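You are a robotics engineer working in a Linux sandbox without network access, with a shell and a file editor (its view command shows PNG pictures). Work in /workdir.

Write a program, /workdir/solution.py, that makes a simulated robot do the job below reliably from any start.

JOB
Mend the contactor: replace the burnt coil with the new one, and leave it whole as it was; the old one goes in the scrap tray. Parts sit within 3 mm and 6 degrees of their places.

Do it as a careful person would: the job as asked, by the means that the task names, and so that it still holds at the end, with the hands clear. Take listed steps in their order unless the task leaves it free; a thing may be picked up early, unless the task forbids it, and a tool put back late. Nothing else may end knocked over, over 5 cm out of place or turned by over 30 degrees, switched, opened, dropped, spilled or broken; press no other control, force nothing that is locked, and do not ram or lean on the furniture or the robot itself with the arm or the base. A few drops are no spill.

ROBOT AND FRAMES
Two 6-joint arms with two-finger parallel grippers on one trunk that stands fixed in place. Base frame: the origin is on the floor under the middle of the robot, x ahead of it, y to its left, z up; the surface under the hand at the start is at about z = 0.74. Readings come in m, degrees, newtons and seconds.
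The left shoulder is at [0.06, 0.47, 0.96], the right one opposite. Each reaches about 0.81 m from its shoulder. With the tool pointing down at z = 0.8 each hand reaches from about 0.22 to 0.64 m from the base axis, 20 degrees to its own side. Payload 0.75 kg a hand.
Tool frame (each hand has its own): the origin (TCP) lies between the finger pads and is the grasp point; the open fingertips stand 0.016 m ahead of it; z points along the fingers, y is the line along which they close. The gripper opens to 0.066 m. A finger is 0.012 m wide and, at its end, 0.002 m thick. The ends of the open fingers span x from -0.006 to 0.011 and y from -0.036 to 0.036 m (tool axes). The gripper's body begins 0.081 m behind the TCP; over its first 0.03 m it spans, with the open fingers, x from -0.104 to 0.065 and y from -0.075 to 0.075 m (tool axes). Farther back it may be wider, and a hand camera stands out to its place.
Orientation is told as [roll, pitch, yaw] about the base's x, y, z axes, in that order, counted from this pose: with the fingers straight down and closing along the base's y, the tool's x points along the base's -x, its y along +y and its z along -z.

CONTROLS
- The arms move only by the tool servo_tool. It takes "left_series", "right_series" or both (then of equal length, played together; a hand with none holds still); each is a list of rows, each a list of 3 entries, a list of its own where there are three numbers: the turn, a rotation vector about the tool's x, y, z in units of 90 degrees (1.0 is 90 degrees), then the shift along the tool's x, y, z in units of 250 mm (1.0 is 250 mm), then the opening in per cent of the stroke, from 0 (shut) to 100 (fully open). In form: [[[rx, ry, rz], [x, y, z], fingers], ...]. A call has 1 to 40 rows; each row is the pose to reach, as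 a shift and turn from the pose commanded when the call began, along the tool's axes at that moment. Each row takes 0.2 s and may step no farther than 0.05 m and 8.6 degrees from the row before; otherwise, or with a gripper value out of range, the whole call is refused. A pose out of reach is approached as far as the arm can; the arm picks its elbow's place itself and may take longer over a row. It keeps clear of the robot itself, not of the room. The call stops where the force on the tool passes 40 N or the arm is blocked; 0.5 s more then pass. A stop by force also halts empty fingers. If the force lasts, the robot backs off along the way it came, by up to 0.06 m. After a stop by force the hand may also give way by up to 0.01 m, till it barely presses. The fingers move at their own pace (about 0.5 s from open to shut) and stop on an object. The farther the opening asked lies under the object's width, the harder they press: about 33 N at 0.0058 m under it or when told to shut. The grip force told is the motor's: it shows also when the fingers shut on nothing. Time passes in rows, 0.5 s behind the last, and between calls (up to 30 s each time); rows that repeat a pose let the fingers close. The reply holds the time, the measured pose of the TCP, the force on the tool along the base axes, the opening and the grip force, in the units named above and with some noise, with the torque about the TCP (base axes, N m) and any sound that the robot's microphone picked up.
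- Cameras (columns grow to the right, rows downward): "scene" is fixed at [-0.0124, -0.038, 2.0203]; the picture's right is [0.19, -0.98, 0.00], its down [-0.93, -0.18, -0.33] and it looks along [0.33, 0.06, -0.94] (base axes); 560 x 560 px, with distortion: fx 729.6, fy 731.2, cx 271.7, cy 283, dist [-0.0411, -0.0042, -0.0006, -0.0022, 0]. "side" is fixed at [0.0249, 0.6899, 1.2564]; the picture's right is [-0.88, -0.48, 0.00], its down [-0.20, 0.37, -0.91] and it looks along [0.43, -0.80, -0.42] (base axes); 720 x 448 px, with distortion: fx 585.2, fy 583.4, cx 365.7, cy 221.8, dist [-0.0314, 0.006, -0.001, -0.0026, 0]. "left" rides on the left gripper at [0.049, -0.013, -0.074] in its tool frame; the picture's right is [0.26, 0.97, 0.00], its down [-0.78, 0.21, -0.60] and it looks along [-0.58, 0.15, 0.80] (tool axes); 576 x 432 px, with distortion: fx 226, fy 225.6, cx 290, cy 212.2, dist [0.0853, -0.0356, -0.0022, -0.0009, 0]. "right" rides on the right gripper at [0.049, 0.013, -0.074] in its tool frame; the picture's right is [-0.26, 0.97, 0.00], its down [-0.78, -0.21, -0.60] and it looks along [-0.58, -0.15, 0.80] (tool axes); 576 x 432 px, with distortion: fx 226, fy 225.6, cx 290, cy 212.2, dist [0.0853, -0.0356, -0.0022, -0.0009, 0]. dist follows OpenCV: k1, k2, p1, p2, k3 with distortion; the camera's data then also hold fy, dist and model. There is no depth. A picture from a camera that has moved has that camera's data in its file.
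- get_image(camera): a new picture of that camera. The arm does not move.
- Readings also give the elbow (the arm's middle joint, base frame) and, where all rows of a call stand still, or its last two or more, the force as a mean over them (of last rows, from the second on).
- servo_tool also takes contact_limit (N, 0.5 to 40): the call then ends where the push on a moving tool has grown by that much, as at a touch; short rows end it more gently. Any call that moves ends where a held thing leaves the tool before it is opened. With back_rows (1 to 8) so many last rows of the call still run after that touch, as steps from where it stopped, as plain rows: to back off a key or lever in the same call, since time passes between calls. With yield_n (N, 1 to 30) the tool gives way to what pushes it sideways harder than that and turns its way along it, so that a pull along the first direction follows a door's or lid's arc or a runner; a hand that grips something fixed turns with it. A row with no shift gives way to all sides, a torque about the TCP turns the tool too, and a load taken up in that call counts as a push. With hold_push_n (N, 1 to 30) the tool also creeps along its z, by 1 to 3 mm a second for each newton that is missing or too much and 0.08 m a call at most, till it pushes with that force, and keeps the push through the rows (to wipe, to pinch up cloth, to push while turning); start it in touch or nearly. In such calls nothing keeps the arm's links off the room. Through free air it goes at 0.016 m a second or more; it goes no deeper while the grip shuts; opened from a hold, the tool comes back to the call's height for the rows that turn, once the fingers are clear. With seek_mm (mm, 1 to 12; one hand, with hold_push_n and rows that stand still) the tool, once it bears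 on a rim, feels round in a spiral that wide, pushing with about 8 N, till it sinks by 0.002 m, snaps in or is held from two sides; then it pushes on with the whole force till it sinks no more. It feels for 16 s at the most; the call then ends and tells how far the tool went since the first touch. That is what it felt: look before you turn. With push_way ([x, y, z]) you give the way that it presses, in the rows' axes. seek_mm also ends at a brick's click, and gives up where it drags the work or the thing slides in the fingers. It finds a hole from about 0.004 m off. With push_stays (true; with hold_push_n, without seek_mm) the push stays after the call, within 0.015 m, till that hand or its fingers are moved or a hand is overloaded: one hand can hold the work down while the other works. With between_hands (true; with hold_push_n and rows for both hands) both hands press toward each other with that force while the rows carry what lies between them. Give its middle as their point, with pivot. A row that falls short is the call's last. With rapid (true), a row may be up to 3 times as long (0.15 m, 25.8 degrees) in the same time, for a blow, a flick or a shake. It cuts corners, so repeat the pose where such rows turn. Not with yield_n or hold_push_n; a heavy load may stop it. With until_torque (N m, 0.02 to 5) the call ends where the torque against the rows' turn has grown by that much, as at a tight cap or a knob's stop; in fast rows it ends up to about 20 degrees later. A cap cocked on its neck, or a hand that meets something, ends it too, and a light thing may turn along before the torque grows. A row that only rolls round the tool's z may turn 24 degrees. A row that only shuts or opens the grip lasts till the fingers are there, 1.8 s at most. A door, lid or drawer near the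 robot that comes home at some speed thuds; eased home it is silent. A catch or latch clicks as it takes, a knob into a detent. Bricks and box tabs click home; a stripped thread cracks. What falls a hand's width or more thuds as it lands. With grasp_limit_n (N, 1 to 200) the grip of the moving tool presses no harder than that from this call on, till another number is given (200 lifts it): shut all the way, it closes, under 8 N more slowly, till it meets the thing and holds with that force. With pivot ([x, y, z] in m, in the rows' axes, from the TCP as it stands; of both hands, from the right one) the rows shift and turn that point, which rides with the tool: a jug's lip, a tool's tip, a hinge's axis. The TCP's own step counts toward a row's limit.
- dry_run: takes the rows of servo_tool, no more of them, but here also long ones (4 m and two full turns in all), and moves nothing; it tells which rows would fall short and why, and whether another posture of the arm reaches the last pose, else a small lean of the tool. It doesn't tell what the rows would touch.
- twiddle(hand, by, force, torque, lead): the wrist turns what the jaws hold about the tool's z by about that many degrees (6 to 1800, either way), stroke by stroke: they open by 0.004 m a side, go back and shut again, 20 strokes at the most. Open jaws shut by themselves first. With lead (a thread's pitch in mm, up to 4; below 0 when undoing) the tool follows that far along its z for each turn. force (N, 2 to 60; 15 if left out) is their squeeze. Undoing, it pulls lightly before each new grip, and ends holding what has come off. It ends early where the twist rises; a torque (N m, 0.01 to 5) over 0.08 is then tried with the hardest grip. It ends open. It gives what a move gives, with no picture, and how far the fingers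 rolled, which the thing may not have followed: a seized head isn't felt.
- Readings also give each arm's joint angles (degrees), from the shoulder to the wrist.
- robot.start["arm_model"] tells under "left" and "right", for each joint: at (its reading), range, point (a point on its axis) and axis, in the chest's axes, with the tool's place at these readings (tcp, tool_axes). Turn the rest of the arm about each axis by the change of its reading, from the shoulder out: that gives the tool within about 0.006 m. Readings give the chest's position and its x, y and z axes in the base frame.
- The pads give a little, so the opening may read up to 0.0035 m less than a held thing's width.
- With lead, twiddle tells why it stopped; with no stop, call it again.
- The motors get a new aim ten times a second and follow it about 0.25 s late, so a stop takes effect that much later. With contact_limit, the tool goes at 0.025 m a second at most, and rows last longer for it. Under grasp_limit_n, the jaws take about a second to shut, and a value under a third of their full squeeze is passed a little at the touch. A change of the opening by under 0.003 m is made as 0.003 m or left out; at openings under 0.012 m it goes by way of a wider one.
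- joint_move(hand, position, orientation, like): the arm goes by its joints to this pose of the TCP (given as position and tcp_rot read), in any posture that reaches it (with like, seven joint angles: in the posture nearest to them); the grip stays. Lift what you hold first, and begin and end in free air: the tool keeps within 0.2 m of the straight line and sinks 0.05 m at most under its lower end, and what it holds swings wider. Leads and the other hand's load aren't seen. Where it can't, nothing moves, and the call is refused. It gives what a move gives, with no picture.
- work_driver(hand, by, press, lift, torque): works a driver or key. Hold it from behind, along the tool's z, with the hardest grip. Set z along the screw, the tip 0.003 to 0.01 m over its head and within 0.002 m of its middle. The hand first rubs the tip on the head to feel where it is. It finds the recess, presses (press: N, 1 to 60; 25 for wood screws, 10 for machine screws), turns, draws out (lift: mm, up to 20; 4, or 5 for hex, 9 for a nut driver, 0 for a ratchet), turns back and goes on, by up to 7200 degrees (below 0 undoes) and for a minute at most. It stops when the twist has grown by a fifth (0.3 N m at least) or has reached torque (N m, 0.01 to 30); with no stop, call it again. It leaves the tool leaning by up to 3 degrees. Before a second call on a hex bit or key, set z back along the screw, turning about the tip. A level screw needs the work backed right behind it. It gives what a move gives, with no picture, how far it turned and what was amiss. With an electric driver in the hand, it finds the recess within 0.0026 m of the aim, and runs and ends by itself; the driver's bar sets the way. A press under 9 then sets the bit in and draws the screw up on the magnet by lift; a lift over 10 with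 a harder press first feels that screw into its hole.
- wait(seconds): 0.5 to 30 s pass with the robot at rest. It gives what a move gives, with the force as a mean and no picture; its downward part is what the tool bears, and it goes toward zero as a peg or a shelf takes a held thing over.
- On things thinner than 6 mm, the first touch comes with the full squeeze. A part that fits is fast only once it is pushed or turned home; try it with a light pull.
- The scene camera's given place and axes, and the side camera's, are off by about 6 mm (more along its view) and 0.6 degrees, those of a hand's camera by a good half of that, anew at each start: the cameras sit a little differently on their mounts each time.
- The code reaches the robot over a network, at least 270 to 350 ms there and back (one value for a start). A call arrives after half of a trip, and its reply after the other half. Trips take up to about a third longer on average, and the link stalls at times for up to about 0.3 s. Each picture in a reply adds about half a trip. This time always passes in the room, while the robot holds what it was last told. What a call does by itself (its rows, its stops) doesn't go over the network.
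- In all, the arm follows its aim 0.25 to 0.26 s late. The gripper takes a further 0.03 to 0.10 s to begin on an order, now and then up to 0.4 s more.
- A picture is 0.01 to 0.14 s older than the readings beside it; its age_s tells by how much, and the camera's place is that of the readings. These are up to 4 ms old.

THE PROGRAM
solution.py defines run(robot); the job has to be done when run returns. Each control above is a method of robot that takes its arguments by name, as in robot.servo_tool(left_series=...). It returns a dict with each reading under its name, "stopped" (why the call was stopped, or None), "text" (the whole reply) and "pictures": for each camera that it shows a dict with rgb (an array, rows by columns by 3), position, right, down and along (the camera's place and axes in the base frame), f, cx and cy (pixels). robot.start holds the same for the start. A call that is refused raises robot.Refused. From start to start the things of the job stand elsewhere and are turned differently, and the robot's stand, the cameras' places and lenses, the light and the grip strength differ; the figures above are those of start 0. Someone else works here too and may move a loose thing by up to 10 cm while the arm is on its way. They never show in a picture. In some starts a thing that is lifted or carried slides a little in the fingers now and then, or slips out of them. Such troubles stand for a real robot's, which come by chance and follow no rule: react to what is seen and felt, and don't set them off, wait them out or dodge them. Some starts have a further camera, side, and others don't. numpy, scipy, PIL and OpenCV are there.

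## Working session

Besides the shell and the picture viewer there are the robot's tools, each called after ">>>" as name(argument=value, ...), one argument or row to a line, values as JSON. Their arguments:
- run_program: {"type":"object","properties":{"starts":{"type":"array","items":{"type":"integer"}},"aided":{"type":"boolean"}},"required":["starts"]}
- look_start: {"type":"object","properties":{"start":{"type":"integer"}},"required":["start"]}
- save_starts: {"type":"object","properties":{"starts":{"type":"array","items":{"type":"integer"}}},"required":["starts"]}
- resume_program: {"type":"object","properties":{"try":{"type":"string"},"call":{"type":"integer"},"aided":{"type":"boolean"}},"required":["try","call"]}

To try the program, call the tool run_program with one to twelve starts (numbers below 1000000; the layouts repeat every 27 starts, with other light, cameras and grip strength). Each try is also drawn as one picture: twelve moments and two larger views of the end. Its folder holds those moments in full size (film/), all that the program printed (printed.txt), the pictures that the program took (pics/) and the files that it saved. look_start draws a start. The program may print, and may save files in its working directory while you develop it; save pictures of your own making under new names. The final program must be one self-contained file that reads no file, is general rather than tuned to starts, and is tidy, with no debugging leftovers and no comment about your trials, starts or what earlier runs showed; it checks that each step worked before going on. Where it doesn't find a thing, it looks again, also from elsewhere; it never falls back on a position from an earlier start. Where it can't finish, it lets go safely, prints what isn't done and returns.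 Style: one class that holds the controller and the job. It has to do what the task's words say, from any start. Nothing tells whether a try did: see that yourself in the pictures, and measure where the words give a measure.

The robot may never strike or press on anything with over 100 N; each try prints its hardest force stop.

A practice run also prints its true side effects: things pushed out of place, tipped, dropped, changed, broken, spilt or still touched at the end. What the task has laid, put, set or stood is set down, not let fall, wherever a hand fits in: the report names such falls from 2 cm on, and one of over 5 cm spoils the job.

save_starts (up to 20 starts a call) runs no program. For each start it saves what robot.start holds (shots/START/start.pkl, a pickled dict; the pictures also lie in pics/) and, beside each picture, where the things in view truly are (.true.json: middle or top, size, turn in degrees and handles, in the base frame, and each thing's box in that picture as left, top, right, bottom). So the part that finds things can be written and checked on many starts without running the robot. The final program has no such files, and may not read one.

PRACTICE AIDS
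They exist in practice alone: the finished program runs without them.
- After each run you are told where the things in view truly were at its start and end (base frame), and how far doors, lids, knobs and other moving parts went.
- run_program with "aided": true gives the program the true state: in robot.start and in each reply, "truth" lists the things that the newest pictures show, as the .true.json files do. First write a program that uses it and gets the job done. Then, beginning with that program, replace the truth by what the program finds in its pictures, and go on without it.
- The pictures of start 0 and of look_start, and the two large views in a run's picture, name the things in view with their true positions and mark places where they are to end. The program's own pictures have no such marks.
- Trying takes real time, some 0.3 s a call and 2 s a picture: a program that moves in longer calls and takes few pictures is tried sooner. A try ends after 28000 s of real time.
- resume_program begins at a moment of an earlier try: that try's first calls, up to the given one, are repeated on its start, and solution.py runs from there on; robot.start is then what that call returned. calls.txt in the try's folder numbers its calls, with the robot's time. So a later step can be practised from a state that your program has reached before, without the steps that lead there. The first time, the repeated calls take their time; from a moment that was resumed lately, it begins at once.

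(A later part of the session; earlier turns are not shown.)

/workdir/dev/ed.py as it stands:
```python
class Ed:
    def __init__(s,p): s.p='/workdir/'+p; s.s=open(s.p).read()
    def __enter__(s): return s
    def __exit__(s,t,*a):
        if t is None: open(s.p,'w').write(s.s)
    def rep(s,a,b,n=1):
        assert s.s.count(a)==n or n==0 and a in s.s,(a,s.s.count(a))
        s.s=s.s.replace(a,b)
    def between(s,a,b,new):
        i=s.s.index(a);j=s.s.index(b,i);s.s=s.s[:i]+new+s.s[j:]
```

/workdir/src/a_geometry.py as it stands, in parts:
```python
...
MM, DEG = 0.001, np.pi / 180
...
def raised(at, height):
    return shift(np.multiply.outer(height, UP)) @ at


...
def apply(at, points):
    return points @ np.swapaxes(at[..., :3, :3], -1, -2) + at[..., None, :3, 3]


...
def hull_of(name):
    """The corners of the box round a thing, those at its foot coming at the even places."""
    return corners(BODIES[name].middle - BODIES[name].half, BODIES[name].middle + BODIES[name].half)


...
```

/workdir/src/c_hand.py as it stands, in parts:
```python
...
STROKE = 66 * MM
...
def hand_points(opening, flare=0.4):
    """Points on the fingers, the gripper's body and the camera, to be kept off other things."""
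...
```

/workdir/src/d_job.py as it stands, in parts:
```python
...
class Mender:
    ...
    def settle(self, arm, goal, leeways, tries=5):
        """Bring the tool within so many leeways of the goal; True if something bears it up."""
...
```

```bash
        return raised(self.things["base"], BODIES[name].seat)

    def is_seated(self, name):
        distance, angle = misfit(name, self.things[name], self.seat_of(name))
        return name != "base" and distance < 3.2 * MM and angle < 4 * DEG

    def is_over_base(self, name, at, margin=0.0):
        offset = apply(inverse(self.things["base"]), middle_of(name, at)[None])[0]
        return (np.abs(offset) < BODIES["base"].half + margin)[:2].all()

    def is_at(self, name, where):
        """Whether a part was last seen in its seat, aside or in the tray."""
        if where == "seat":
            return self.is_seated(name) and name not in self.lost and (name != "cover" or self.latched)
        if where == "aside":
            return not self.is_over_base(name, self.things[name])
        spot = apply(inverse(self.things["tray"]) @ self.things[name], hull_of(name))
        return np.abs(spot[:, :2]).max() < 53 * MM and spot[:, 2].min() < TRAY_FLOOR + 4 * MM

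    def free_spots(self, name, rests):
        """Poses for a part on the free mat, with a cost for those that are cramped or far off."""
        taken = ~self.mat | (self.ground(6 * MM, name) > TABLE + MM)
        for missing in self.lost.keys() - self.things.keys():
            taken |= norm((MAP_POINTS - self.lost[missing][:3, 3])[..., :2]) < 0.09
        room = distance_from(taken)
        places = MAP_POINTS[::10, ::10][room[::10, ::10] > 40 * MM]
        spots = (shift(places)[:, None] @ rests.reshape(-1, 4, 4)).reshape(-1, 4, 4)
        gap = look_up(room, apply(spots, BODIES[name].points[::12])).min(1)
        way = norm(spots[:, :2, 3] - self.things["base"][:2, 3])
        cost = (np.maximum(55 * MM - gap, 0) / (20 * MM)) ** 2 + 3 * way
        return spots[gap > 18 * MM], cost[gap > 18 * MM]

    def goals(self, name, where):
        """Poses in which a part may end up, with their costs."""
        if where == "aside":
            spots, costs = self.free_spots(name, pose(rotvec_of(self.things["base"])))
            far = np.min([norm(spots[:, :2, 3] - arm.shoulder[:2]) for arm in self.arms], 0) - 0.44
            central = 0.14 - np.abs(spots[:, 1, 3])  # the middle is kept free for handing parts over
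            return spots, costs + 15 * np.maximum(far, 0) + 10 * np.maximum(central, 0)
        if where == "tray":
            poses = raised(self.things["tray"], TRAY_FLOOR) @ rests_of(name)[0]
            return poses, np.zeros(len(poses))
        return self.seat_of(name)[None], np.zeros(1)

    def efforts(self, arm, name, places, grasps):
        """The cost of each grasp (columns) on the part at each place (rows); infinite if it fails."""
        if len(places) > 250:
            return np.vstack([self.efforts(arm, name, half, grasps) for half in np.array_split(places, 2)])
        tools = places[:, None] @ grasps
        span = norm(tools[..., :3, 3] - arm.offset - arm.lengths[2] * tools[..., :3, 2] - arm.shoulder)
        lean = np.arccos(np.clip(-tools[..., 2, 2], -1, 1))
        able = (span < 0.57) & (span > 0.27) & (lean < 56 * DEG) & (np.abs(tools[..., 2, 1]) < 0.4)
        costs, tools, span, lean = np.full(able.shape, np.inf), tools[able], span[able], lean[able]
        if able.any():
            _, shoulder, _, _, wrist, roll = self.joints(arm, tools).T / DEG
            limited = (shoulder > -13) | (wrist > 116) | (wrist < 20) | (np.abs(roll) > 160)
            snug = (width_in(name, grasps) + SLACK)[np.nonzero(able)[1]]
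            hands = hand_points(snug, flare=0), hand_points(snug), hand_points(STROKE)
            blocked, cramped, tight = (clearance(self.ground(margin * MM, name), tools, hand) < 0.5 * MM
                                       for margin, hand in zip((0, 6, 14), hands))
            stretch = np.maximum(span - 0.51, 0) / 0.025
            cost = (lean / (25 * DEG)) ** 2 + 3 * cramped + tight + stretch ** 3 + (roll / 180) ** 2
            costs[able] = np.where(limited | blocked, np.inf, cost)
        return costs

    def refuge(self, arm):
        """A pose on the mat for the held part, upright if may be, and not where it just went wrong."""
        self.mat &= norm((MAP_POINTS - self.held(arm)[:3, 3])[..., :2]) > 10 * MM
        for rests in rests_of(arm.holds):
            spots, costs = self.free_spots(arm.holds, rests)
            costs = costs + self.efforts(arm, arm.holds, spots, inverse(arm.grip)[None])[:, 0]
            if np.isfinite(costs).any():
                return spots[costs.argmin()]
        raise RuntimeError(f"there is no room to set down the {arm.holds}")

    def plan(self, name, where):
        """The next move of a part toward its place: the arm, the grasp, the goal and its kind.

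        Where no one grasp serves well at both ends, the part stops on the mat and is taken anew. A
        fallen part may have to stand on end before that, and even first be turned as it lies.
        """
        def efforts(places, grasps):
            return np.array([self.efforts(arm, name, places, grasps) for arm in self.arms])

        start, grasps, rests = self.things[name][None], grasps_of(name, where == "seat"), rests_of(name)
        grasps = grasps[np.minimum((start @ grasps)[:, 2, 2], grasps[:, 2, 2]) < -0.5]
        takes = grasps @ CANTS[:, None]
        picks = np.array([efforts(start, some) + cost for some, cost in zip(takes, (0, 15, 15))])
        cants, picks = picks.argmin(0), picks.min(0)
        ends, end_costs = self.goals(name, where)
        drops = efforts(ends, grasps) + end_costs[:, None]
        if where == "seat":
            drops += 12 * (grasps[:, 2, 2] > -np.cos(32 * DEG))
        costs = picks + drops
        for stands, bearable in ((rests[0], 7), (rests[1:3], np.inf), (rests[3:], np.inf)):
            if costs.min(initial=np.inf) < bearable:
                break
            spots, spot_costs = self.free_spots(name, stands)
            keep = np.argsort(spot_costs + 20 * np.abs(spots[:, 1, 3]))[:1500]
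            stops = efforts(spots[keep], grasps)
            onward = (stops + drops.min(1, initial=np.inf)[:, None]).min((0, 2)) + spot_costs[keep] + 3
            drops = stops + onward[:, None]
            if (picks + drops).min(initial=np.inf) < costs.min(initial=np.inf):
                costs, ends, where = picks + drops, spots[keep], "aside"
        if not np.isfinite(costs).any():
            self.lose(name, "can't be taken as it lies")
        side, end, grasp = np.unravel_index(costs.argmin(), costs.shape)
        return self.arms[side], takes[cants[side, 0, grasp], grasp], ends[end], where

    # ------------------------------------------------------------ handling

    def approach(self, arm, name, grasp):
        """Bring the open fingers just over a part, looking at it on the way."""
        planned = self.things[name]
        self.travel(arm, raised(planned @ grasp @ shift(-30 * MM * UP), 30 * MM))
        self.see(arm, name)
        distance, angle = misfit(name, self.things[name], planned)
        if distance > 20 * MM or angle > 12 * DEG:
            raise RuntimeError(f"the {name} has moved")
        for _ in range(3):
            at = self.things[name]
            depth = apply(at, hull_of(name))[:, 2].max() - apply(at @ grasp, hand_points(STROKE))[:, 2].min()
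            self.settle(arm, raised(at @ grasp, depth + 7 * MM), 3)
            self.see(arm, name)
            if norm((self.things[name] @ grasp - self.tool(arm))[:2, 3]) < 4 * MM:
                break

    def feel_for_mat(self, arm, name, goal):
        """Fix the tool's height by touch, beside a part too slim to show how far away it is."""
        if self.descend(arm, raised(goal, -25 * MM), 5 * MM):
            self.relax(arm)
            height = clearance(self.ground(0, name), self.tool(arm), hand_points(self.width(arm)))
            arm.offset = arm.offset - min(height, 8 * MM) * UP
        self.glide(arm, raised(goal, 4 * MM))

    def pick(self, arm, name, grasp):
        """Take hold of a part, and check by the fingers' width that it is held."""
        self.approach(arm, name, grasp)
        goal = self.things[name] @ grasp
        if clearance(self.ground(14 * MM, name), goal, hand_points(STROKE)) < 0:
            self.set_fingers(arm, width_in(name, grasp) + SLACK)
        if name == "armature" and name in self.lost and not self.is_over_base(name, self.things[name]):
            self.feel_for_mat(arm, name, goal)
        if self.descend(arm, raised(goal, 1.5 * MM), 6 * MM) or self.settle(arm, goal, 1.5, tries=4):
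            height = (self.tool(arm) - goal)[2, 3]
            if height > 6 * MM:
                self.lose(name, "does not let the fingers down beside it")
            self.relax(arm)
            self.glide(arm, raised(goal, height + 2 * MM))
        self.set_fingers(arm, 0)
        if abs(self.width(arm) - width_in(name, grasp) + 0.7 * MM) > 2.5 * MM:
            self.lose(name, "is not between the fingers")
        arm.holds, arm.grip = name, squared(name, inverse(self.tool(arm)) @ self.things.pop(name))
        self.lost.pop(name, None)
        self.latched &= name != "cover"

    def release(self, arm):
        """Let go of a part that rests on something, and rise to where the camera sees it."""
        self.relax(arm)
        self.things[arm.holds], arm.holds = self.held(arm), None
        self.set_fingers(arm, self.width(arm) + SLACK)
        self.glide(arm, raised(self.tool(arm), 38 * MM))
        self.set_fingers(arm, STROKE)

    def set_down(self, arm, goal, in_tray=False):
        """Lower the held part until the mat or the tray bears it, let go and look at it."""
        name = arm.holds
        self.travel(arm, goal @ inverse(arm.grip))
        view = self.hand_view(arm)
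        self.see_grip(arm, view)
        if in_tray:
            before = self.things["tray"]
            self.see_loose(arm, view, "tray")
            goal = self.things["tray"] @ inverse(before) @ goal
        tool = goal @ inverse(arm.grip)
        self.settle(arm, raised(tool, 8 * MM), 4)
        if not self.descend(arm, raised(tool, -24 * MM), 4 * MM):
            raise RuntimeError(f"nothing bears the {name}")
        self.release(arm)
        arm.offset = arm.offset + (middle_of(name, goal) - middle_of(name, self.things[name])) * UP
        self.things[name] = goal
        self.see_loose(arm, self.hand_view(arm), name)

    def line_up(self, arm, seat):
        """Look and correct until the shoulder alone lowers the held part into its guides."""
        name, shape = arm.holds, BODIES[arm.holds]
        foot, rim = hull_of(name)[::2], raised(seat, shape.rim - shape.seat)
        for look in range(5):
            view = self.hand_view(arm)
            if not self.see_grip(arm, view, 0.1 if name == "armature" else 0):
                raise RuntimeError(f"the {name} can't be made out in the hand")
            self.see_base(arm, view)
            gap = (self.held(arm) - rim)[2, 3]
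            miss = apply(inverse(rim) @ self.swung(arm, self.tool(arm), -gap) @ arm.grip, foot) - foot
            aligned = np.abs(miss[:, :2]).max() < (0.6 + 0.25 * look) * MM and np.ptp(miss[:, 2]) < 3 * MM
            if aligned and gap < 9 * MM:
                break
            over = self.swung(arm, rim @ inverse(arm.grip), gap if 3 * MM < gap < 7 * MM else 5 * MM)
            self.settle(arm, over, 1.2 if gap < 10 * MM else 2, tries=4)
        entered = self.swung(arm, self.tool(arm), (rim - self.held(arm))[2, 3] - 4 * MM)
        self.follow(arm, [self.joints(arm, entered)], free=False)

    def sink(self, arm, seat):
        """Lower the held part, circling under light pressure where it lands on a rim; True if home."""
        shape, tool = BODIES[arm.holds], seat @ inverse(arm.grip)
        circle = turn("z", np.arange(12) * np.pi / 6)[:, :3, 0]
        height = (self.tool(arm) - tool)[2, 3]
        landed = height > shape.rim - shape.seat - 2.5 * MM
        for radius in np.array([1.5, 1.8, 2.4, 3]) * MM:
            if landed:
                self.relax(arm)
                ring = shift(radius * circle) @ raised(tool, height - 4.5 * MM)
                self.follow(arm, self.joints(arm, ring), free=False)
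            self.descend(arm, raised(tool, -8 * MM), 4.5 * MM)
            height = (self.tool(arm) - tool)[2, 3]
            landed = height > 3 * MM
            if not landed:
                break
        return height < 4 * MM

    def insert(self, arm, seat):
        """Put the held part into its seat, let go and look at it."""
        name, shape = arm.holds, BODIES[arm.holds]
        self.glide(arm, raised(self.tool(arm), 20 * MM))
        self.see_grip(arm, self.hand_view(arm))
        self.travel(arm, seat @ inverse(arm.grip))
        for _ in range(3):
            self.line_up(arm, seat)
            if self.sink(arm, seat):
                self.release(arm)
                self.see_seated(arm, name)
                return
            self.relax(arm)
            self.glide(arm, raised(seat @ inverse(arm.grip), shape.rim - shape.seat + 12 * MM), 6 * MM)
        raise RuntimeError(f"the {name} does not go in")

    def press_home(self, arm):
        """Push on the middle of the cover with shut fingers until it is heard to snap in."""
        over = self.tool(arm)
        top = apply(self.things["cover"], 2 * BODIES["cover"].middle[None])
        touching = shift((top - apply(over, FINGERTIP[None]))[0]) @ over
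        self.set_fingers(arm, 0)
        self.settle(arm, raised(touching, 7 * MM), 4)
        for depth in np.arange(3, 46, 3) * MM:
            if not self.latched and self.push(arm) < 31:
                strayed = (self.tool(arm) - touching)[:3, 3] * (1 - UP)
                self.glide(arm, shift(-depth * UP - strayed) @ touching, 4 * MM, free=False)
        self.relax(arm)
        self.glide(arm, over)
        self.set_fingers(arm, STROKE)
        if not self.latched:
            raise RuntimeError("the cover does not snap in")

    # ------------------------------------------------------------ the whole

    def advance(self, name, where):
        """Make the next move that takes a part toward its place; True once it is seen to be there."""
        for thing in (name, "tray") if where == "tray" else (name,):
            if thing not in self.things:
                self.find(thing)
        if self.is_at(name, where):
            return True
        arm, grasp, goal, where = self.plan(name, where)
        self.make_way(arm)
        self.pick(arm, name, grasp)
        if where == "seat":
            self.insert(arm, goal)
            if name == "cover" and self.is_seated(name):
                self.press_home(arm)
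        else:
            self.set_down(arm, goal, in_tray=where == "tray")
        return False

    def recover(self):
        """Get the hands empty and clear after a step that went wrong."""
        for arm in self.arms:
            if arm.parked:
                continue
            self.relax(arm)
            if not arm.holds:
                self.set_fingers(arm, self.width(arm) + SLACK)
            if self.tool(arm)[2, 3] < TABLE + 0.12:
                self.glide(arm, raised(self.tool(arm), 30 * MM))
            self.reckon_aim(arm)
            if arm.holds:
                self.set_down(arm, self.refuge(arm))
            self.set_fingers(arm, STROKE)
        self.troubled = False

    def withdraw(self):
        for arm in self.arms:
            self.park(arm)
        return True

    def persist(self, step, *arguments):
        """Repeat a step until it reports success, clearing up after each mishap; False if in vain."""
        for _ in range(12):
            try:
                if self.troubled:
                    self.recover()
                if step(*arguments):
                    return True
            except Exception as trouble:  # whatever it is, the hands must end empty and clear
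                print(f"Trouble: {trouble}.")
                self.troubled = True
        return False

    def mend(self):
        steps = list(STEPS)
        if self.persist(self.survey):
            while steps and self.persist(self.advance, *steps[0]):
                del steps[0]
        self.persist(self.withdraw)
        if steps:
            print("Not done:", ", ".join(f"{name} to {where}" for name, where in steps))


def run(robot):
    Mender(robot).mend()
E
cat > /tmp/e.py <<'E'
exec(open('/workdir/dev/ed.py').read())
with Ed('src/a_geometry.py') as e:
    e.between('COLOURS = ','TONES = ','''COLOURS = dict(mat=(135, 175, 135), shade=(62, 90, 62), steel=(205, 200, 200), pale=(190, 182, 168),
               dark=(62, 60, 60), iron=(105, 102, 100), red=(175, 48, 38), copper=(150, 92, 40),
               brass=(210, 168, 72), brown=(84, 58, 42), blue=(58, 105, 185), beige=(235, 212, 170),
               pink=(250, 135, 120), azure=(135, 165, 235))
''')
    e.rep('''                     + boxes("copper", 9.92, 1.8, (6.2, 9.8)) + boxes("copper", 9.92, (24.4, 28), (6.2, 9.8)),
''','''                     + [box for y in (1.8, (24.4, 28)) for box in boxes("copper", 9.92, y, (6.2, 9.8))],
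''')
    e.rep('''                 ("red", "pink"), 4, crisp=lambda p: (np.abs(p[:, :2]).min(1) < 44) & (np.abs(p[:, 2] - 15) > 14)),
''','''                 ("red", "pink"), 4,
                 crisp=lambda p: (np.abs(p[:, :2]).min(1) < 44) & (np.abs(p[:, 2] - 15) > 14)),
''')
    e.rep('''def about(point, rotvec):
''','''def about(point, rotvec):
    """A turn about an axis through the point."""
''')
    e.rep('''def coil(*colours):
''','''def coil(*colours):
    """A coil; its terminals lie toward -x, as does the contactor's label."""
''')
    e.rep('''def hull_of(name):
''','''def hull_of(name):
    """The corners of the box round a thing, those at its foot coming at the even places."""
''')
with Ed('src/c_hand.py') as e:
    e.rep('''def finger_edges(view, opening, correction):
''','''def finger_edges(view, opening, correction):
    """The fingers' outline as their camera should see it, dark against the mat."""
''')
    e.between('    return edges_at(view, apply(correction','def hand_points','''    points = apply(correction, np.vstack(both_fingers(line, opening)))
    tones = [np.tile(TONES[side], (len(ways), 1)) for side in ("dark", "mat")]
    return edges_at(view, points, ways @ correction[:3, :3].T, *tones)


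''')
    e.rep('''    return norm(middle_of(name, at) - middle_of(name, goal)), angle_between(at, nearest_like(name, goal, at))
''','''    distance = norm(middle_of(name, at) - middle_of(name, goal))
    return distance, angle_between(at, nearest_like(name, goal, at))
''')
    e.rep('''def tool_for(arm, joints):
''','''def tool_for(arm, joints):
    """The tool's pose, as the motors tell it, at these joint angles."""
''')
    e.rep('''def heights_of(name, at):
''','''def heights_of(name, at):
    """A map of the table with only this thing on it."""
''')
    e.rep('''def width_in(name, grasp):
''','''def width_in(name, grasp):
    """How far apart the fingers stand when they hold a part in this grasp."""
''')
with Ed('src/b_vision.py') as e:
    e.rep('''def project(view, points):
''','''def project(view, points):
    """The pixels at which the view shows these points."""
''')
    e.rep('''def ground_point(view, pixel, height):
''','''def ground_point(view, pixel, height):
    """The point at this height that the view shows at the pixel."""
''')
    e.rep('''def twisted(twist, point):
''','''def twisted(twist, point):
    """The correction of a pose that a small twist stands for, exact at the point."""
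''')
    e.rep('''def silhouette(view, things, margin):
''','''def silhouette(view, things, margin):
    """The pixels that the things cover, and those within the margin of them."""
''')
with Ed('dev/hook.py') as e:
    e.rep("def search(s, view, name, *a):\n        r = Mender.search(s, view, name, *a)","def search(s, view, name, *a):\n        r = Mender.search(s, view, name, *a)")
with Ed('dev/p1.py') as e:
    e.rep('X<TRUNK[0],TRUNK[1]','X<TRUNK_REACH,TRUNK_HEIGHT')
E
python3 /tmp/e.py; dev/build.sh 2; awk 'length>108 {print FILENAME":"FNR": "length": "$0}' src/*.py
cat > dev/regress.py <<'E'
# replays a recorded run offline with the present code and compares the commands
exec(open('/workdir/dev/rec.py').read())
r=Rec(sys.argv[1])
class Stop(BaseException): pass
class Offline:
    Refused=KeyError;start=r.start;i=0;n=0;worst=0
    def get_image(s,camera):
        if r.log[s.i][0]!='get_image': raise Stop(f'picture at {s.i}')
        s.i+=1;s.n+=1;return dict(pictures={camera:r.picture(s.n-1)})
    def servo_tool(s,**kw):
        name,k,o=r.log[s.i];s.i+=1
        flat=lambda k:np.array([[*a,*b,c/100] for a,b,c in list(k.values())[0]])
        if list(k)!=list(kw) or flat(k).shape!=flat(kw).shape: raise Stop(f'differs at {s.i}')
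        s.worst=max(s.worst,np.abs(flat(k)-flat(kw)).max())
        return o
o=Offline()
try: run(o)
except Stop as e: print('STOP',e)
print(sys.argv[1],o.i,'of',len(r.log),'worst',o.worst)
E
(python3 dev/regress.py 022_start53 & python3 dev/regress.py 022_start60; wait); (python3 dev/regress.py 022_start58 & python3 dev/regress.py 022_start55; wait)
```

```text
1374 core.py
src/d_job.py:560: 109:             depth = apply(at, hull_of(name))[:, 2].max() - apply(at @ grasp, hand_points(STROKE))[:, 2].min()
Trouble: the armature left the fingers.
022_start60 259 of 259 worst 0
Trouble: the new coil is not where it was expected.
022_start53 311 of 311 worst 0
Trouble: the armature left the fingers.
022_start58 280 of 280 worst 0
Trouble: the armature is not where it was expected.
022_start55 309 of 309 worst 0
```

```bash
cd /workdir; cat > /tmp/e.py <<'E'
exec(open('/workdir/dev/ed.py').read())
with Ed('src/d_job.py') as e:
    e.rep('''            at = self.things[name]
            depth = apply(at, hull_of(name))[:, 2].max() - apply(at @ grasp, hand_points(STROKE))[:, 2].min()
            self.settle(arm, raised(at @ grasp, depth + 7 * MM), 3)
''','''            top, goal = apply(self.things[name], hull_of(name))[:, 2].max(), self.things[name] @ grasp
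            depth = top - apply(goal, hand_points(STROKE))[:, 2].min()
            self.settle(arm, raised(goal, depth + 7 * MM), 3)
''')
E
python3 /tmp/e.py; dev/build.sh 2
```

```text
1374 core.py
```

>>> run_program(
  starts=[61,62,63,64,65,66,67,68,69,70,71,72],
)

```text
start 61: the program ran to its end; ended at 336 s after 218 calls; force stops 0; side effects: none; picture: runs/023_start61/film.png
truly, at the start (base frame, m): new coil middle [0.491, 0.188, 0.755], turned 89.0 degrees; arc cover middle [0.4, 0.145, 0.809], turned -90.0 degrees; burnt coil middle [0.4, 0.145, 0.767], turned -90.0 degrees; scrap tray top [0.405, -0.07, 0.744], turned -90.0 degrees; scrap tray middle [0.405, -0.07, 0.755], turned -90.0 degrees; brown plug middle [0.285, -0.271, 0.746], turned -90.0 degrees; blue plug middle [0.325, -0.271, 0.746], turned -90.0 degrees; green plug middle [0.245, -0.283, 0.746], turned -90.0 degrees; black plug middle [0.365, -0.283, 0.746], turned -90.0 degrees; grey plug middle [0.205, -0.295, 0.746], turned -90.0 degrees; leaflet middle [0.676, 0.123, 0.873], turned -103.0 degrees
truly, at the end (base frame, m): new coil middle [0.4, 0.146, 0.767], turned -90.0 degrees; arc cover middle [0.4, 0.145, 0.809], turned -90.0 degrees; burnt coil middle [0.402, -0.072, 0.759], turned -44.0 degrees; scrap tray top [0.405, -0.07, 0.744], turned -90.0 degrees; black plug middle [0.365, -0.283, 0.746], turned -90.0 degrees; blue plug middle [0.325, -0.271, 0.746], turned -90.0 degrees; brown plug middle [0.285, -0.271, 0.746], turned -90.0 degrees; green plug middle [0.245, -0.283, 0.746], turned -90.0 degrees; grey plug middle [0.205, -0.295, 0.746], turned -90.0 degrees; wiring chart middle [0.699, -0.37, 0.873], turned -90.0 degrees
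  t=327 call 214 HEARD snap STOP None F=[4.1, -4.4, 20.7] w=0.0
END t 335.4 calls 218 pics 42 cpu 46

start 62: the program ran to its end; ended at 410 s after 262 calls; force stops 0; side effects: none; picture: runs/023_start62/film.png
truly, at the start (base frame, m): new coil middle [0.314, -0.069, 0.755], turned 100.0 degrees; arc cover middle [0.4, 0.045, 0.809], turned -90.0 degrees; burnt coil middle [0.4, 0.045, 0.767], turned -90.0 degrees; scrap tray top [0.405, -0.17, 0.744], turned -90.0 degrees; scrap tray middle [0.405, -0.17, 0.755], turned -90.0 degrees; blue plug middle [0.325, -0.371, 0.746], turned -90.0 degrees; brown plug middle [0.285, -0.371, 0.746], turned -90.0 degrees; black plug middle [0.365, -0.383, 0.746], turned -90.0 degrees; green plug middle [0.245, -0.383, 0.746], turned -90.0 degrees; grey plug middle [0.205, -0.395, 0.746], turned -90.0 degrees; leaflet middle [0.717, 0.089, 0.873], turned -89.0 degrees
truly, at the end (base frame, m): new coil middle [0.401, 0.044, 0.767], turned -90.0 degrees; arc cover middle [0.4, 0.045, 0.809], turned -90.0 degrees; burnt coil middle [0.403, -0.169, 0.759], turned -180.0 degrees; scrap tray top [0.405, -0.17, 0.744], turned -90.0 degrees; black plug middle [0.365, -0.383, 0.746], turned -90.0 degrees; blue plug middle [0.325, -0.371, 0.746], turned -90.0 degrees; brown plug middle [0.285, -0.371, 0.746], turned -90.0 degrees; green plug middle [0.245, -0.383, 0.746], turned -90.0 degrees; grey plug middle [0.205, -0.395, 0.746], turned -90.0 degrees; scrap tray middle [0.405, -0.17, 0.755], turned -90.0 degrees; wiring chart middle [0.699, -0.47, 0.873], turned -90.0 degrees
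  t=400 call 258 HEARD snap STOP None F=[-1.0, 0.5, 20.9] w=0.0
END t 409.5 calls 262 pics 46 cpu 55

start 63: the program ran to its end; ended at 394 s after 251 calls; force stops 0; side effects: none; picture: runs/023_start63/film.png
truly, at the start (base frame, m): new coil middle [0.291, -0.033, 0.755], turned -134.0 degrees; arc cover middle [0.45, 0.095, 0.809], turned -90.0 degrees; burnt coil middle [0.45, 0.095, 0.767], turned -90.0 degrees; scrap tray top [0.319, -0.144, 0.744], turned -1.0 degrees; scrap tray middle [0.319, -0.144, 0.755], turned -1.0 degrees; brown plug middle [0.335, -0.321, 0.746], turned -90.0 degrees; blue plug middle [0.375, -0.321, 0.746], turned -90.0 degrees; leaflet middle [0.643, 0.019, 0.873], turned -90.0 degrees; green plug middle [0.295, -0.333, 0.746], turned -90.0 degrees; black plug middle [0.415, -0.333, 0.746], turned -90.0 degrees; grey plug middle [0.255, -0.345, 0.746], turned -90.0 degrees
truly, at the end (base frame, m): new coil middle [0.45, 0.096, 0.767], turned -90.0 degrees; arc cover middle [0.45, 0.095, 0.809], turned -90.0 degrees; burnt coil middle [0.321, -0.146, 0.759], turned -2.0 degrees; scrap tray top [0.319, -0.144, 0.744], turned -1.0 degrees; green plug middle [0.295, -0.333, 0.746], turned -90.0 degrees; grey plug middle [0.255, -0.345, 0.746], turned -90.0 degrees; brown plug middle [0.335, -0.321, 0.746], turned -90.0 degrees; blue plug middle [0.375, -0.321, 0.746], turned -90.0 degrees; black plug middle [0.415, -0.333, 0.746], turned -90.0 degrees; scrap tray middle [0.319, -0.144, 0.755], turned -1.0 degrees
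  t=384 call 247 HEARD snap STOP None F=[8.6, -9.1, 22.5] w=0.0
END t 393.4 calls 251 pics 47 cpu 48

start 64: the program ran to its end; ended at 443 s after 292 calls; force stops 0; side effects: none; picture: runs/023_start64/film.png
truly, at the start (base frame, m): new coil middle [0.329, 0.025, 0.755], turned 70.0 degrees; arc cover middle [0.5, 0.145, 0.809], turned -90.0 degrees; burnt coil middle [0.5, 0.145, 0.767], turned -90.0 degrees; scrap tray top [0.487, 0.009, 0.744], turned -84.0 degrees; scrap tray middle [0.487, 0.009, 0.755], turned -84.0 degrees; brown plug middle [0.385, -0.271, 0.746], turned -90.0 degrees; green plug middle [0.345, -0.283, 0.746], turned -90.0 degrees; blue plug middle [0.425, -0.271, 0.746], turned -90.0 degrees; grey plug middle [0.305, -0.295, 0.746], turned -90.0 degrees; black plug middle [0.465, -0.283, 0.746], turned -90.0 degrees; leaflet middle [0.779, 0.106, 0.873], turned -92.0 degrees
truly, at the end (base frame, m): new coil middle [0.5, 0.145, 0.767], turned -90.0 degrees; arc cover middle [0.5, 0.145, 0.809], turned -90.0 degrees; burnt coil middle [0.487, 0.009, 0.759], turned -39.0 degrees; scrap tray top [0.487, 0.009, 0.744], turned -84.0 degrees; grey plug middle [0.305, -0.295, 0.746], turned -90.0 degrees; green plug middle [0.345, -0.283, 0.746], turned -90.0 degrees; brown plug middle [0.385, -0.271, 0.746], turned -90.0 degrees; blue plug middle [0.425, -0.271, 0.746], turned -90.0 degrees; black plug middle [0.465, -0.283, 0.746], turned -90.0 degrees
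  t=434 call 288 HEARD snap STOP None F=[-2.3, 2.8, 27.2] w=0.0
END t 442.6 calls 292 pics 50 cpu 63

start 65: the program ran to its end; ended at 613 s after 351 calls; force stops 0; side effects: none; picture: runs/023_start65/film.png
truly, at the start (base frame, m): new coil middle [0.322, -0.048, 0.755], turned 125.0 degrees; arc cover middle [0.5, 0.095, 0.809], turned -90.0 degrees; burnt coil middle [0.5, 0.095, 0.767], turned -90.0 degrees; scrap tray top [0.493, -0.067, 0.744], turned -106.0 degrees; scrap tray middle [0.493, -0.067, 0.755], turned -106.0 degrees; brown plug middle [0.385, -0.321, 0.746], turned -90.0 degrees; green plug middle [0.345, -0.333, 0.746], turned -90.0 degrees; blue plug middle [0.425, -0.321, 0.746], turned -90.0 degrees; grey plug middle [0.305, -0.345, 0.746], turned -90.0 degrees; black plug middle [0.465, -0.333, 0.746], turned -90.0 degrees; leaflet middle [0.775, 0.054, 0.873], turned -89.0 degrees
truly, at the end (base frame, m): new coil middle [0.501, 0.094, 0.767], turned -90.0 degrees; arc cover middle [0.5, 0.095, 0.809], turned -90.0 degrees; burnt coil middle [0.492, -0.067, 0.759], turned -46.0 degrees; scrap tray top [0.493, -0.067, 0.744], turned -106.0 degrees; grey plug middle [0.305, -0.345, 0.746], turned -90.0 degrees; green plug middle [0.345, -0.333, 0.746], turned -90.0 degrees; brown plug middle [0.385, -0.321, 0.746], turned -90.0 degrees; blue plug middle [0.425, -0.321, 0.746], turned -90.0 degrees; black plug middle [0.465, -0.333, 0.746], turned -90.0 degrees
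Trouble: the carrier left the fingers.
Trouble: the cover is not where it was expected.
  t=603 call 347 HEARD snap STOP None F=[4.9, 0.5, 19.1] w=0.0
END t 613.3 calls 351 pics 65 cpu 89

start 66: the program ran to its end; ended at 349 s after 244 calls; force stops 0; side effects: none; picture: runs/023_start66/film.png
truly, at the start (base frame, m): new coil middle [0.332, -0.021, 0.755], turned 150.0 degrees; arc cover middle [0.45, 0.195, 0.809], turned -90.0 degrees; burnt coil middle [0.45, 0.195, 0.767], turned -90.0 degrees; scrap tray top [0.325, 0.156, 0.744], turned 11.0 degrees; scrap tray middle [0.325, 0.156, 0.755], turned 11.0 degrees; brown plug middle [0.335, -0.221, 0.746], turned -90.0 degrees; blue plug middle [0.375, -0.221, 0.746], turned -90.0 degrees; green plug middle [0.295, -0.233, 0.746], turned -90.0 degrees; black plug middle [0.415, -0.233, 0.746], turned -90.0 degrees; grey plug middle [0.255, -0.245, 0.746], turned -90.0 degrees; leaflet middle [0.632, 0.168, 0.873], turned -85.0 degrees
truly, at the end (base frame, m): new coil middle [0.45, 0.195, 0.767], turned -90.0 degrees; arc cover middle [0.45, 0.195, 0.809], turned -90.0 degrees; burnt coil middle [0.323, 0.157, 0.759], turned -49.0 degrees; scrap tray top [0.325, 0.156, 0.744], turned 11.0 degrees; grey plug middle [0.255, -0.245, 0.746], turned -90.0 degrees; green plug middle [0.295, -0.233, 0.746], turned -90.0 degrees; brown plug middle [0.335, -0.221, 0.746], turned -90.0 degrees; black plug middle [0.415, -0.233, 0.746], turned -90.0 degrees; blue plug middle [0.375, -0.221, 0.746], turned -90.0 degrees; scrap tray middle [0.325, 0.156, 0.755], turned 11.0 degrees
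  t=341 call 240 HEARD snap STOP None F=[-0.2, -1.3, 25.6] w=0.0
END t 349.0 calls 244 pics 47 cpu 49

start 67: the program ran to its end; ended at 439 s after 276 calls; force stops 0; side effects: none; picture: runs/023_start67/film.png
truly, at the start (base frame, m): new coil middle [0.414, 0.008, 0.755], turned 75.0 degrees; arc cover middle [0.55, 0.195, 0.809], turned -90.0 degrees; burnt coil middle [0.55, 0.195, 0.767], turned -90.0 degrees; scrap tray top [0.542, 0.047, 0.744], turned 68.0 degrees; green plug middle [0.395, -0.233, 0.746], turned -90.0 degrees; brown plug middle [0.435, -0.221, 0.746], turned -90.0 degrees; grey plug middle [0.355, -0.245, 0.746], turned -90.0 degrees; blue plug middle [0.475, -0.221, 0.746], turned -90.0 degrees; scrap tray middle [0.542, 0.047, 0.755], turned 68.0 degrees; black plug middle [0.515, -0.233, 0.746], turned -90.0 degrees
truly, at the end (base frame, m): new coil middle [0.55, 0.195, 0.767], turned -91.0 degrees; arc cover middle [0.55, 0.195, 0.809], turned -90.0 degrees; burnt coil middle [0.538, 0.047, 0.759], turned -22.0 degrees; scrap tray top [0.543, 0.046, 0.744], turned 68.0 degrees; grey plug middle [0.355, -0.245, 0.746], turned -90.0 degrees; green plug middle [0.395, -0.233, 0.746], turned -90.0 degrees; brown plug middle [0.435, -0.221, 0.746], turned -90.0 degrees; blue plug middle [0.475, -0.221, 0.746], turned -90.0 degrees; black plug middle [0.515, -0.233, 0.746], turned -90.0 degrees
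  t=430 call 272 HEARD snap STOP None F=[-7.2, 3.6, 18.9] w=0.0
END t 438.7 calls 276 pics 48 cpu 49

start 68: the program ran to its end; ended at 438 s after 290 calls; force stops 0; side effects: none; picture: runs/023_start68/film.png
truly, at the start (base frame, m): new coil middle [0.324, -0.018, 0.755], turned 28.0 degrees; arc cover middle [0.45, 0.145, 0.809], turned -90.0 degrees; burnt coil middle [0.45, 0.145, 0.767], turned -90.0 degrees; scrap tray top [0.455, -0.07, 0.744], turned -90.0 degrees; scrap tray middle [0.455, -0.07, 0.755], turned -90.0 degrees; brown plug middle [0.335, -0.271, 0.746], turned -90.0 degrees; blue plug middle [0.375, -0.271, 0.746], turned -90.0 degrees; green plug middle [0.295, -0.283, 0.746], turned -90.0 degrees; black plug middle [0.415, -0.283, 0.746], turned -90.0 degrees; grey plug middle [0.255, -0.295, 0.746], turned -90.0 degrees
truly, at the end (base frame, m): new coil middle [0.451, 0.146, 0.767], turned -90.0 degrees; arc cover middle [0.45, 0.145, 0.809], turned -90.0 degrees; burnt coil middle [0.454, -0.069, 0.759], turned 135.0 degrees; scrap tray top [0.455, -0.07, 0.744], turned -90.0 degrees; green plug middle [0.295, -0.283, 0.746], turned -90.0 degrees; grey plug middle [0.255, -0.295, 0.746], turned -90.0 degrees; brown plug middle [0.335, -0.271, 0.746], turned -90.0 degrees; blue plug middle [0.375, -0.271, 0.746], turned -90.0 degrees; black plug middle [0.415, -0.283, 0.746], turned -90.0 degrees; wiring chart middle [0.749, -0.37, 0.873], turned -90.0 degrees
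  t=430 call 286 HEARD snap STOP None F=[-0.7, 2.8, 19.1] w=0.0
END t 438.1 calls 290 pics 50 cpu 56

start 69: the program ran to its end; ended at 558 s after 340 calls; force stops 0; side effects: none; picture: runs/023_start69/film.png
truly, at the start (base frame, m): new coil middle [0.357, -0.118, 0.755], turned 119.0 degrees; arc cover middle [0.45, 0.045, 0.809], turned -90.0 degrees; burnt coil middle [0.45, 0.045, 0.767], turned -90.0 degrees; scrap tray top [0.331, 0.011, 0.744], turned 87.0 degrees; scrap tray middle [0.331, 0.011, 0.755], turned 87.0 degrees; brown plug middle [0.335, -0.371, 0.746], turned -90.0 degrees; green plug middle [0.295, -0.383, 0.746], turned -90.0 degrees; blue plug middle [0.375, -0.371, 0.746], turned -90.0 degrees; grey plug middle [0.255, -0.395, 0.746], turned -90.0 degrees
truly, at the end (base frame, m): new coil middle [0.451, 0.044, 0.767], turned -90.0 degrees; arc cover middle [0.45, 0.045, 0.809], turned -90.0 degrees; burnt coil middle [0.333, 0.005, 0.759], turned -63.0 degrees; scrap tray top [0.331, 0.011, 0.744], turned 87.0 degrees; green plug middle [0.295, -0.383, 0.746], turned -90.0 degrees; brown plug middle [0.335, -0.371, 0.746], turned -90.0 degrees; grey plug middle [0.255, -0.395, 0.746], turned -90.0 degrees; blue plug middle [0.375, -0.371, 0.746], turned -90.0 degrees; black plug middle [0.415, -0.383, 0.746], turned -90.0 degrees; wiring chart middle [0.749, -0.47, 0.873], turned -90.0 degrees
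Trouble: the armature can't be taken as it lies.
Trouble: the armature can't be taken as it lies.
Trouble: the armature can't be taken as it lies.
Trouble: the armature can't be taken as it lies.
Trouble: the armature can't be taken as it lies.
  t=549 call 336 HEARD snap STOP None F=[-0.5, 4.3, 23.5] w=0.0
END t 557.8 calls 340 pics 60 cpu 95

start 70: the program ran to its end; ended at 427 s after 257 calls; force stops 0; side effects: none; picture: runs/023_start70/film.png
truly, at the start (base frame, m): new coil middle [0.314, -0.221, 0.755], turned 91.0 degrees; arc cover middle [0.4, 0.045, 0.809], turned -90.0 degrees; burnt coil middle [0.4, 0.045, 0.767], turned -90.0 degrees; scrap tray top [0.373, -0.114, 0.744], turned -84.0 degrees; scrap tray middle [0.373, -0.114, 0.755], turned -84.0 degrees; blue plug middle [0.325, -0.371, 0.746], turned -90.0 degrees; brown plug middle [0.285, -0.371, 0.746], turned -90.0 degrees; black plug middle [0.365, -0.383, 0.746], turned -90.0 degrees; green plug middle [0.245, -0.383, 0.746], turned -90.0 degrees; grey plug middle [0.205, -0.395, 0.746], turned -90.0 degrees; leaflet middle [0.672, 0.016, 0.873], turned -89.0 degrees
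truly, at the end (base frame, m): new coil middle [0.399, -0.263, 0.755], turned 97.0 degrees; arc cover middle [0.4, 0.045, 0.809], turned -90.0 degrees; burnt coil middle [0.401, 0.044, 0.767], turned -90.0 degrees; scrap tray top [0.373, -0.114, 0.744], turned -84.0 degrees; blue plug middle [0.325, -0.371, 0.746], turned -90.0 degrees; black plug middle [0.365, -0.383, 0.746], turned -90.0 degrees; brown plug middle [0.285, -0.371, 0.746], turned -90.0 degrees; green plug middle [0.245, -0.383, 0.746], turned -90.0 degrees; grey plug middle [0.205, -0.395, 0.746], turned -90.0 degrees; wiring chart middle [0.699, -0.47, 0.873], turned -90.0 degrees; scrap tray middle [0.373, -0.114, 0.755], turned -84.0 degrees
Trouble: the new coil is not where it was expected.
  t=417 call 253 HEARD snap STOP None F=[2.1, -4.2, 23.8] w=0.0
END t 426.5 calls 257 pics 49 cpu 76

start 71: the program ran to its end; ended at 312 s after 215 calls; force stops 0; side effects: none; picture: runs/023_start71/film.png
truly, at the start (base frame, m): new coil middle [0.333, 0.179, 0.755], turned -134.0 degrees; arc cover middle [0.45, 0.195, 0.809], turned -90.0 degrees; burnt coil middle [0.45, 0.195, 0.767], turned -90.0 degrees; scrap tray top [0.343, -0.031, 0.744], turned 131.0 degrees; scrap tray middle [0.343, -0.031, 0.755], turned 131.0 degrees; brown plug middle [0.335, -0.221, 0.746], turned -90.0 degrees; blue plug middle [0.375, -0.221, 0.746], turned -90.0 degrees; green plug middle [0.295, -0.233, 0.746], turned -90.0 degrees; black plug middle [0.415, -0.233, 0.746], turned -90.0 degrees; leaflet middle [0.65, 0.141, 0.873], turned -80.0 degrees; grey plug middle [0.255, -0.245, 0.746], turned -90.0 degrees
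truly, at the end (base frame, m): new coil middle [0.45, 0.194, 0.767], turned -90.0 degrees; arc cover middle [0.45, 0.195, 0.809], turned -90.0 degrees; burnt coil middle [0.342, -0.031, 0.759], turned -64.0 degrees; scrap tray top [0.343, -0.031, 0.744], turned 131.0 degrees; grey plug middle [0.255, -0.245, 0.746], turned -90.0 degrees; green plug middle [0.295, -0.233, 0.746], turned -90.0 degrees; brown plug middle [0.335, -0.221, 0.746], turned -90.0 degrees; black plug middle [0.415, -0.233, 0.746], turned -90.0 degrees; blue plug middle [0.375, -0.221, 0.746], turned -90.0 degrees
  t=304 call 211 HEARD snap STOP None F=[3.1, -3.1, 27.4] w=0.0
END t 311.6 calls 215 pics 42 cpu 44

start 72: the program ran to its end; ended at 418 s after 261 calls; force stops 0; side effects: none; picture: runs/023_start72/film.png
truly, at the start (base frame, m): new coil middle [0.321, 0.001, 0.755], turned -28.0 degrees; arc cover middle [0.5, 0.145, 0.809], turned -90.0 degrees; burnt coil middle [0.5, 0.145, 0.767], turned -90.0 degrees; scrap tray top [0.505, -0.07, 0.744], turned -90.0 degrees; scrap tray middle [0.505, -0.07, 0.755], turned -90.0 degrees; brown plug middle [0.385, -0.271, 0.746], turned -90.0 degrees; blue plug middle [0.425, -0.271, 0.746], turned -90.0 degrees; green plug middle [0.345, -0.283, 0.746], turned -90.0 degrees; grey plug middle [0.305, -0.295, 0.746], turned -90.0 degrees; black plug middle [0.465, -0.283, 0.746], turned -90.0 degrees; leaflet middle [0.737, 0.201, 0.873], turned -87.0 degrees
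truly, at the end (base frame, m): new coil middle [0.501, 0.144, 0.767], turned -90.0 degrees; arc cover middle [0.5, 0.145, 0.809], turned -90.0 degrees; burnt coil middle [0.507, -0.068, 0.759], turned -45.0 degrees; scrap tray top [0.506, -0.07, 0.744], turned -90.0 degrees; grey plug middle [0.305, -0.295, 0.746], turned -90.0 degrees; green plug middle [0.345, -0.283, 0.746], turned -90.0 degrees; brown plug middle [0.385, -0.271, 0.746], turned -90.0 degrees; blue plug middle [0.425, -0.271, 0.746], turned -90.0 degrees; black plug middle [0.465, -0.283, 0.746], turned -90.0 degrees
  t=409 call 257 HEARD snap STOP None F=[-7.1, 5.9, 17.3] w=0.0
END t 418.3 calls 261 pics 48 cpu 49
```

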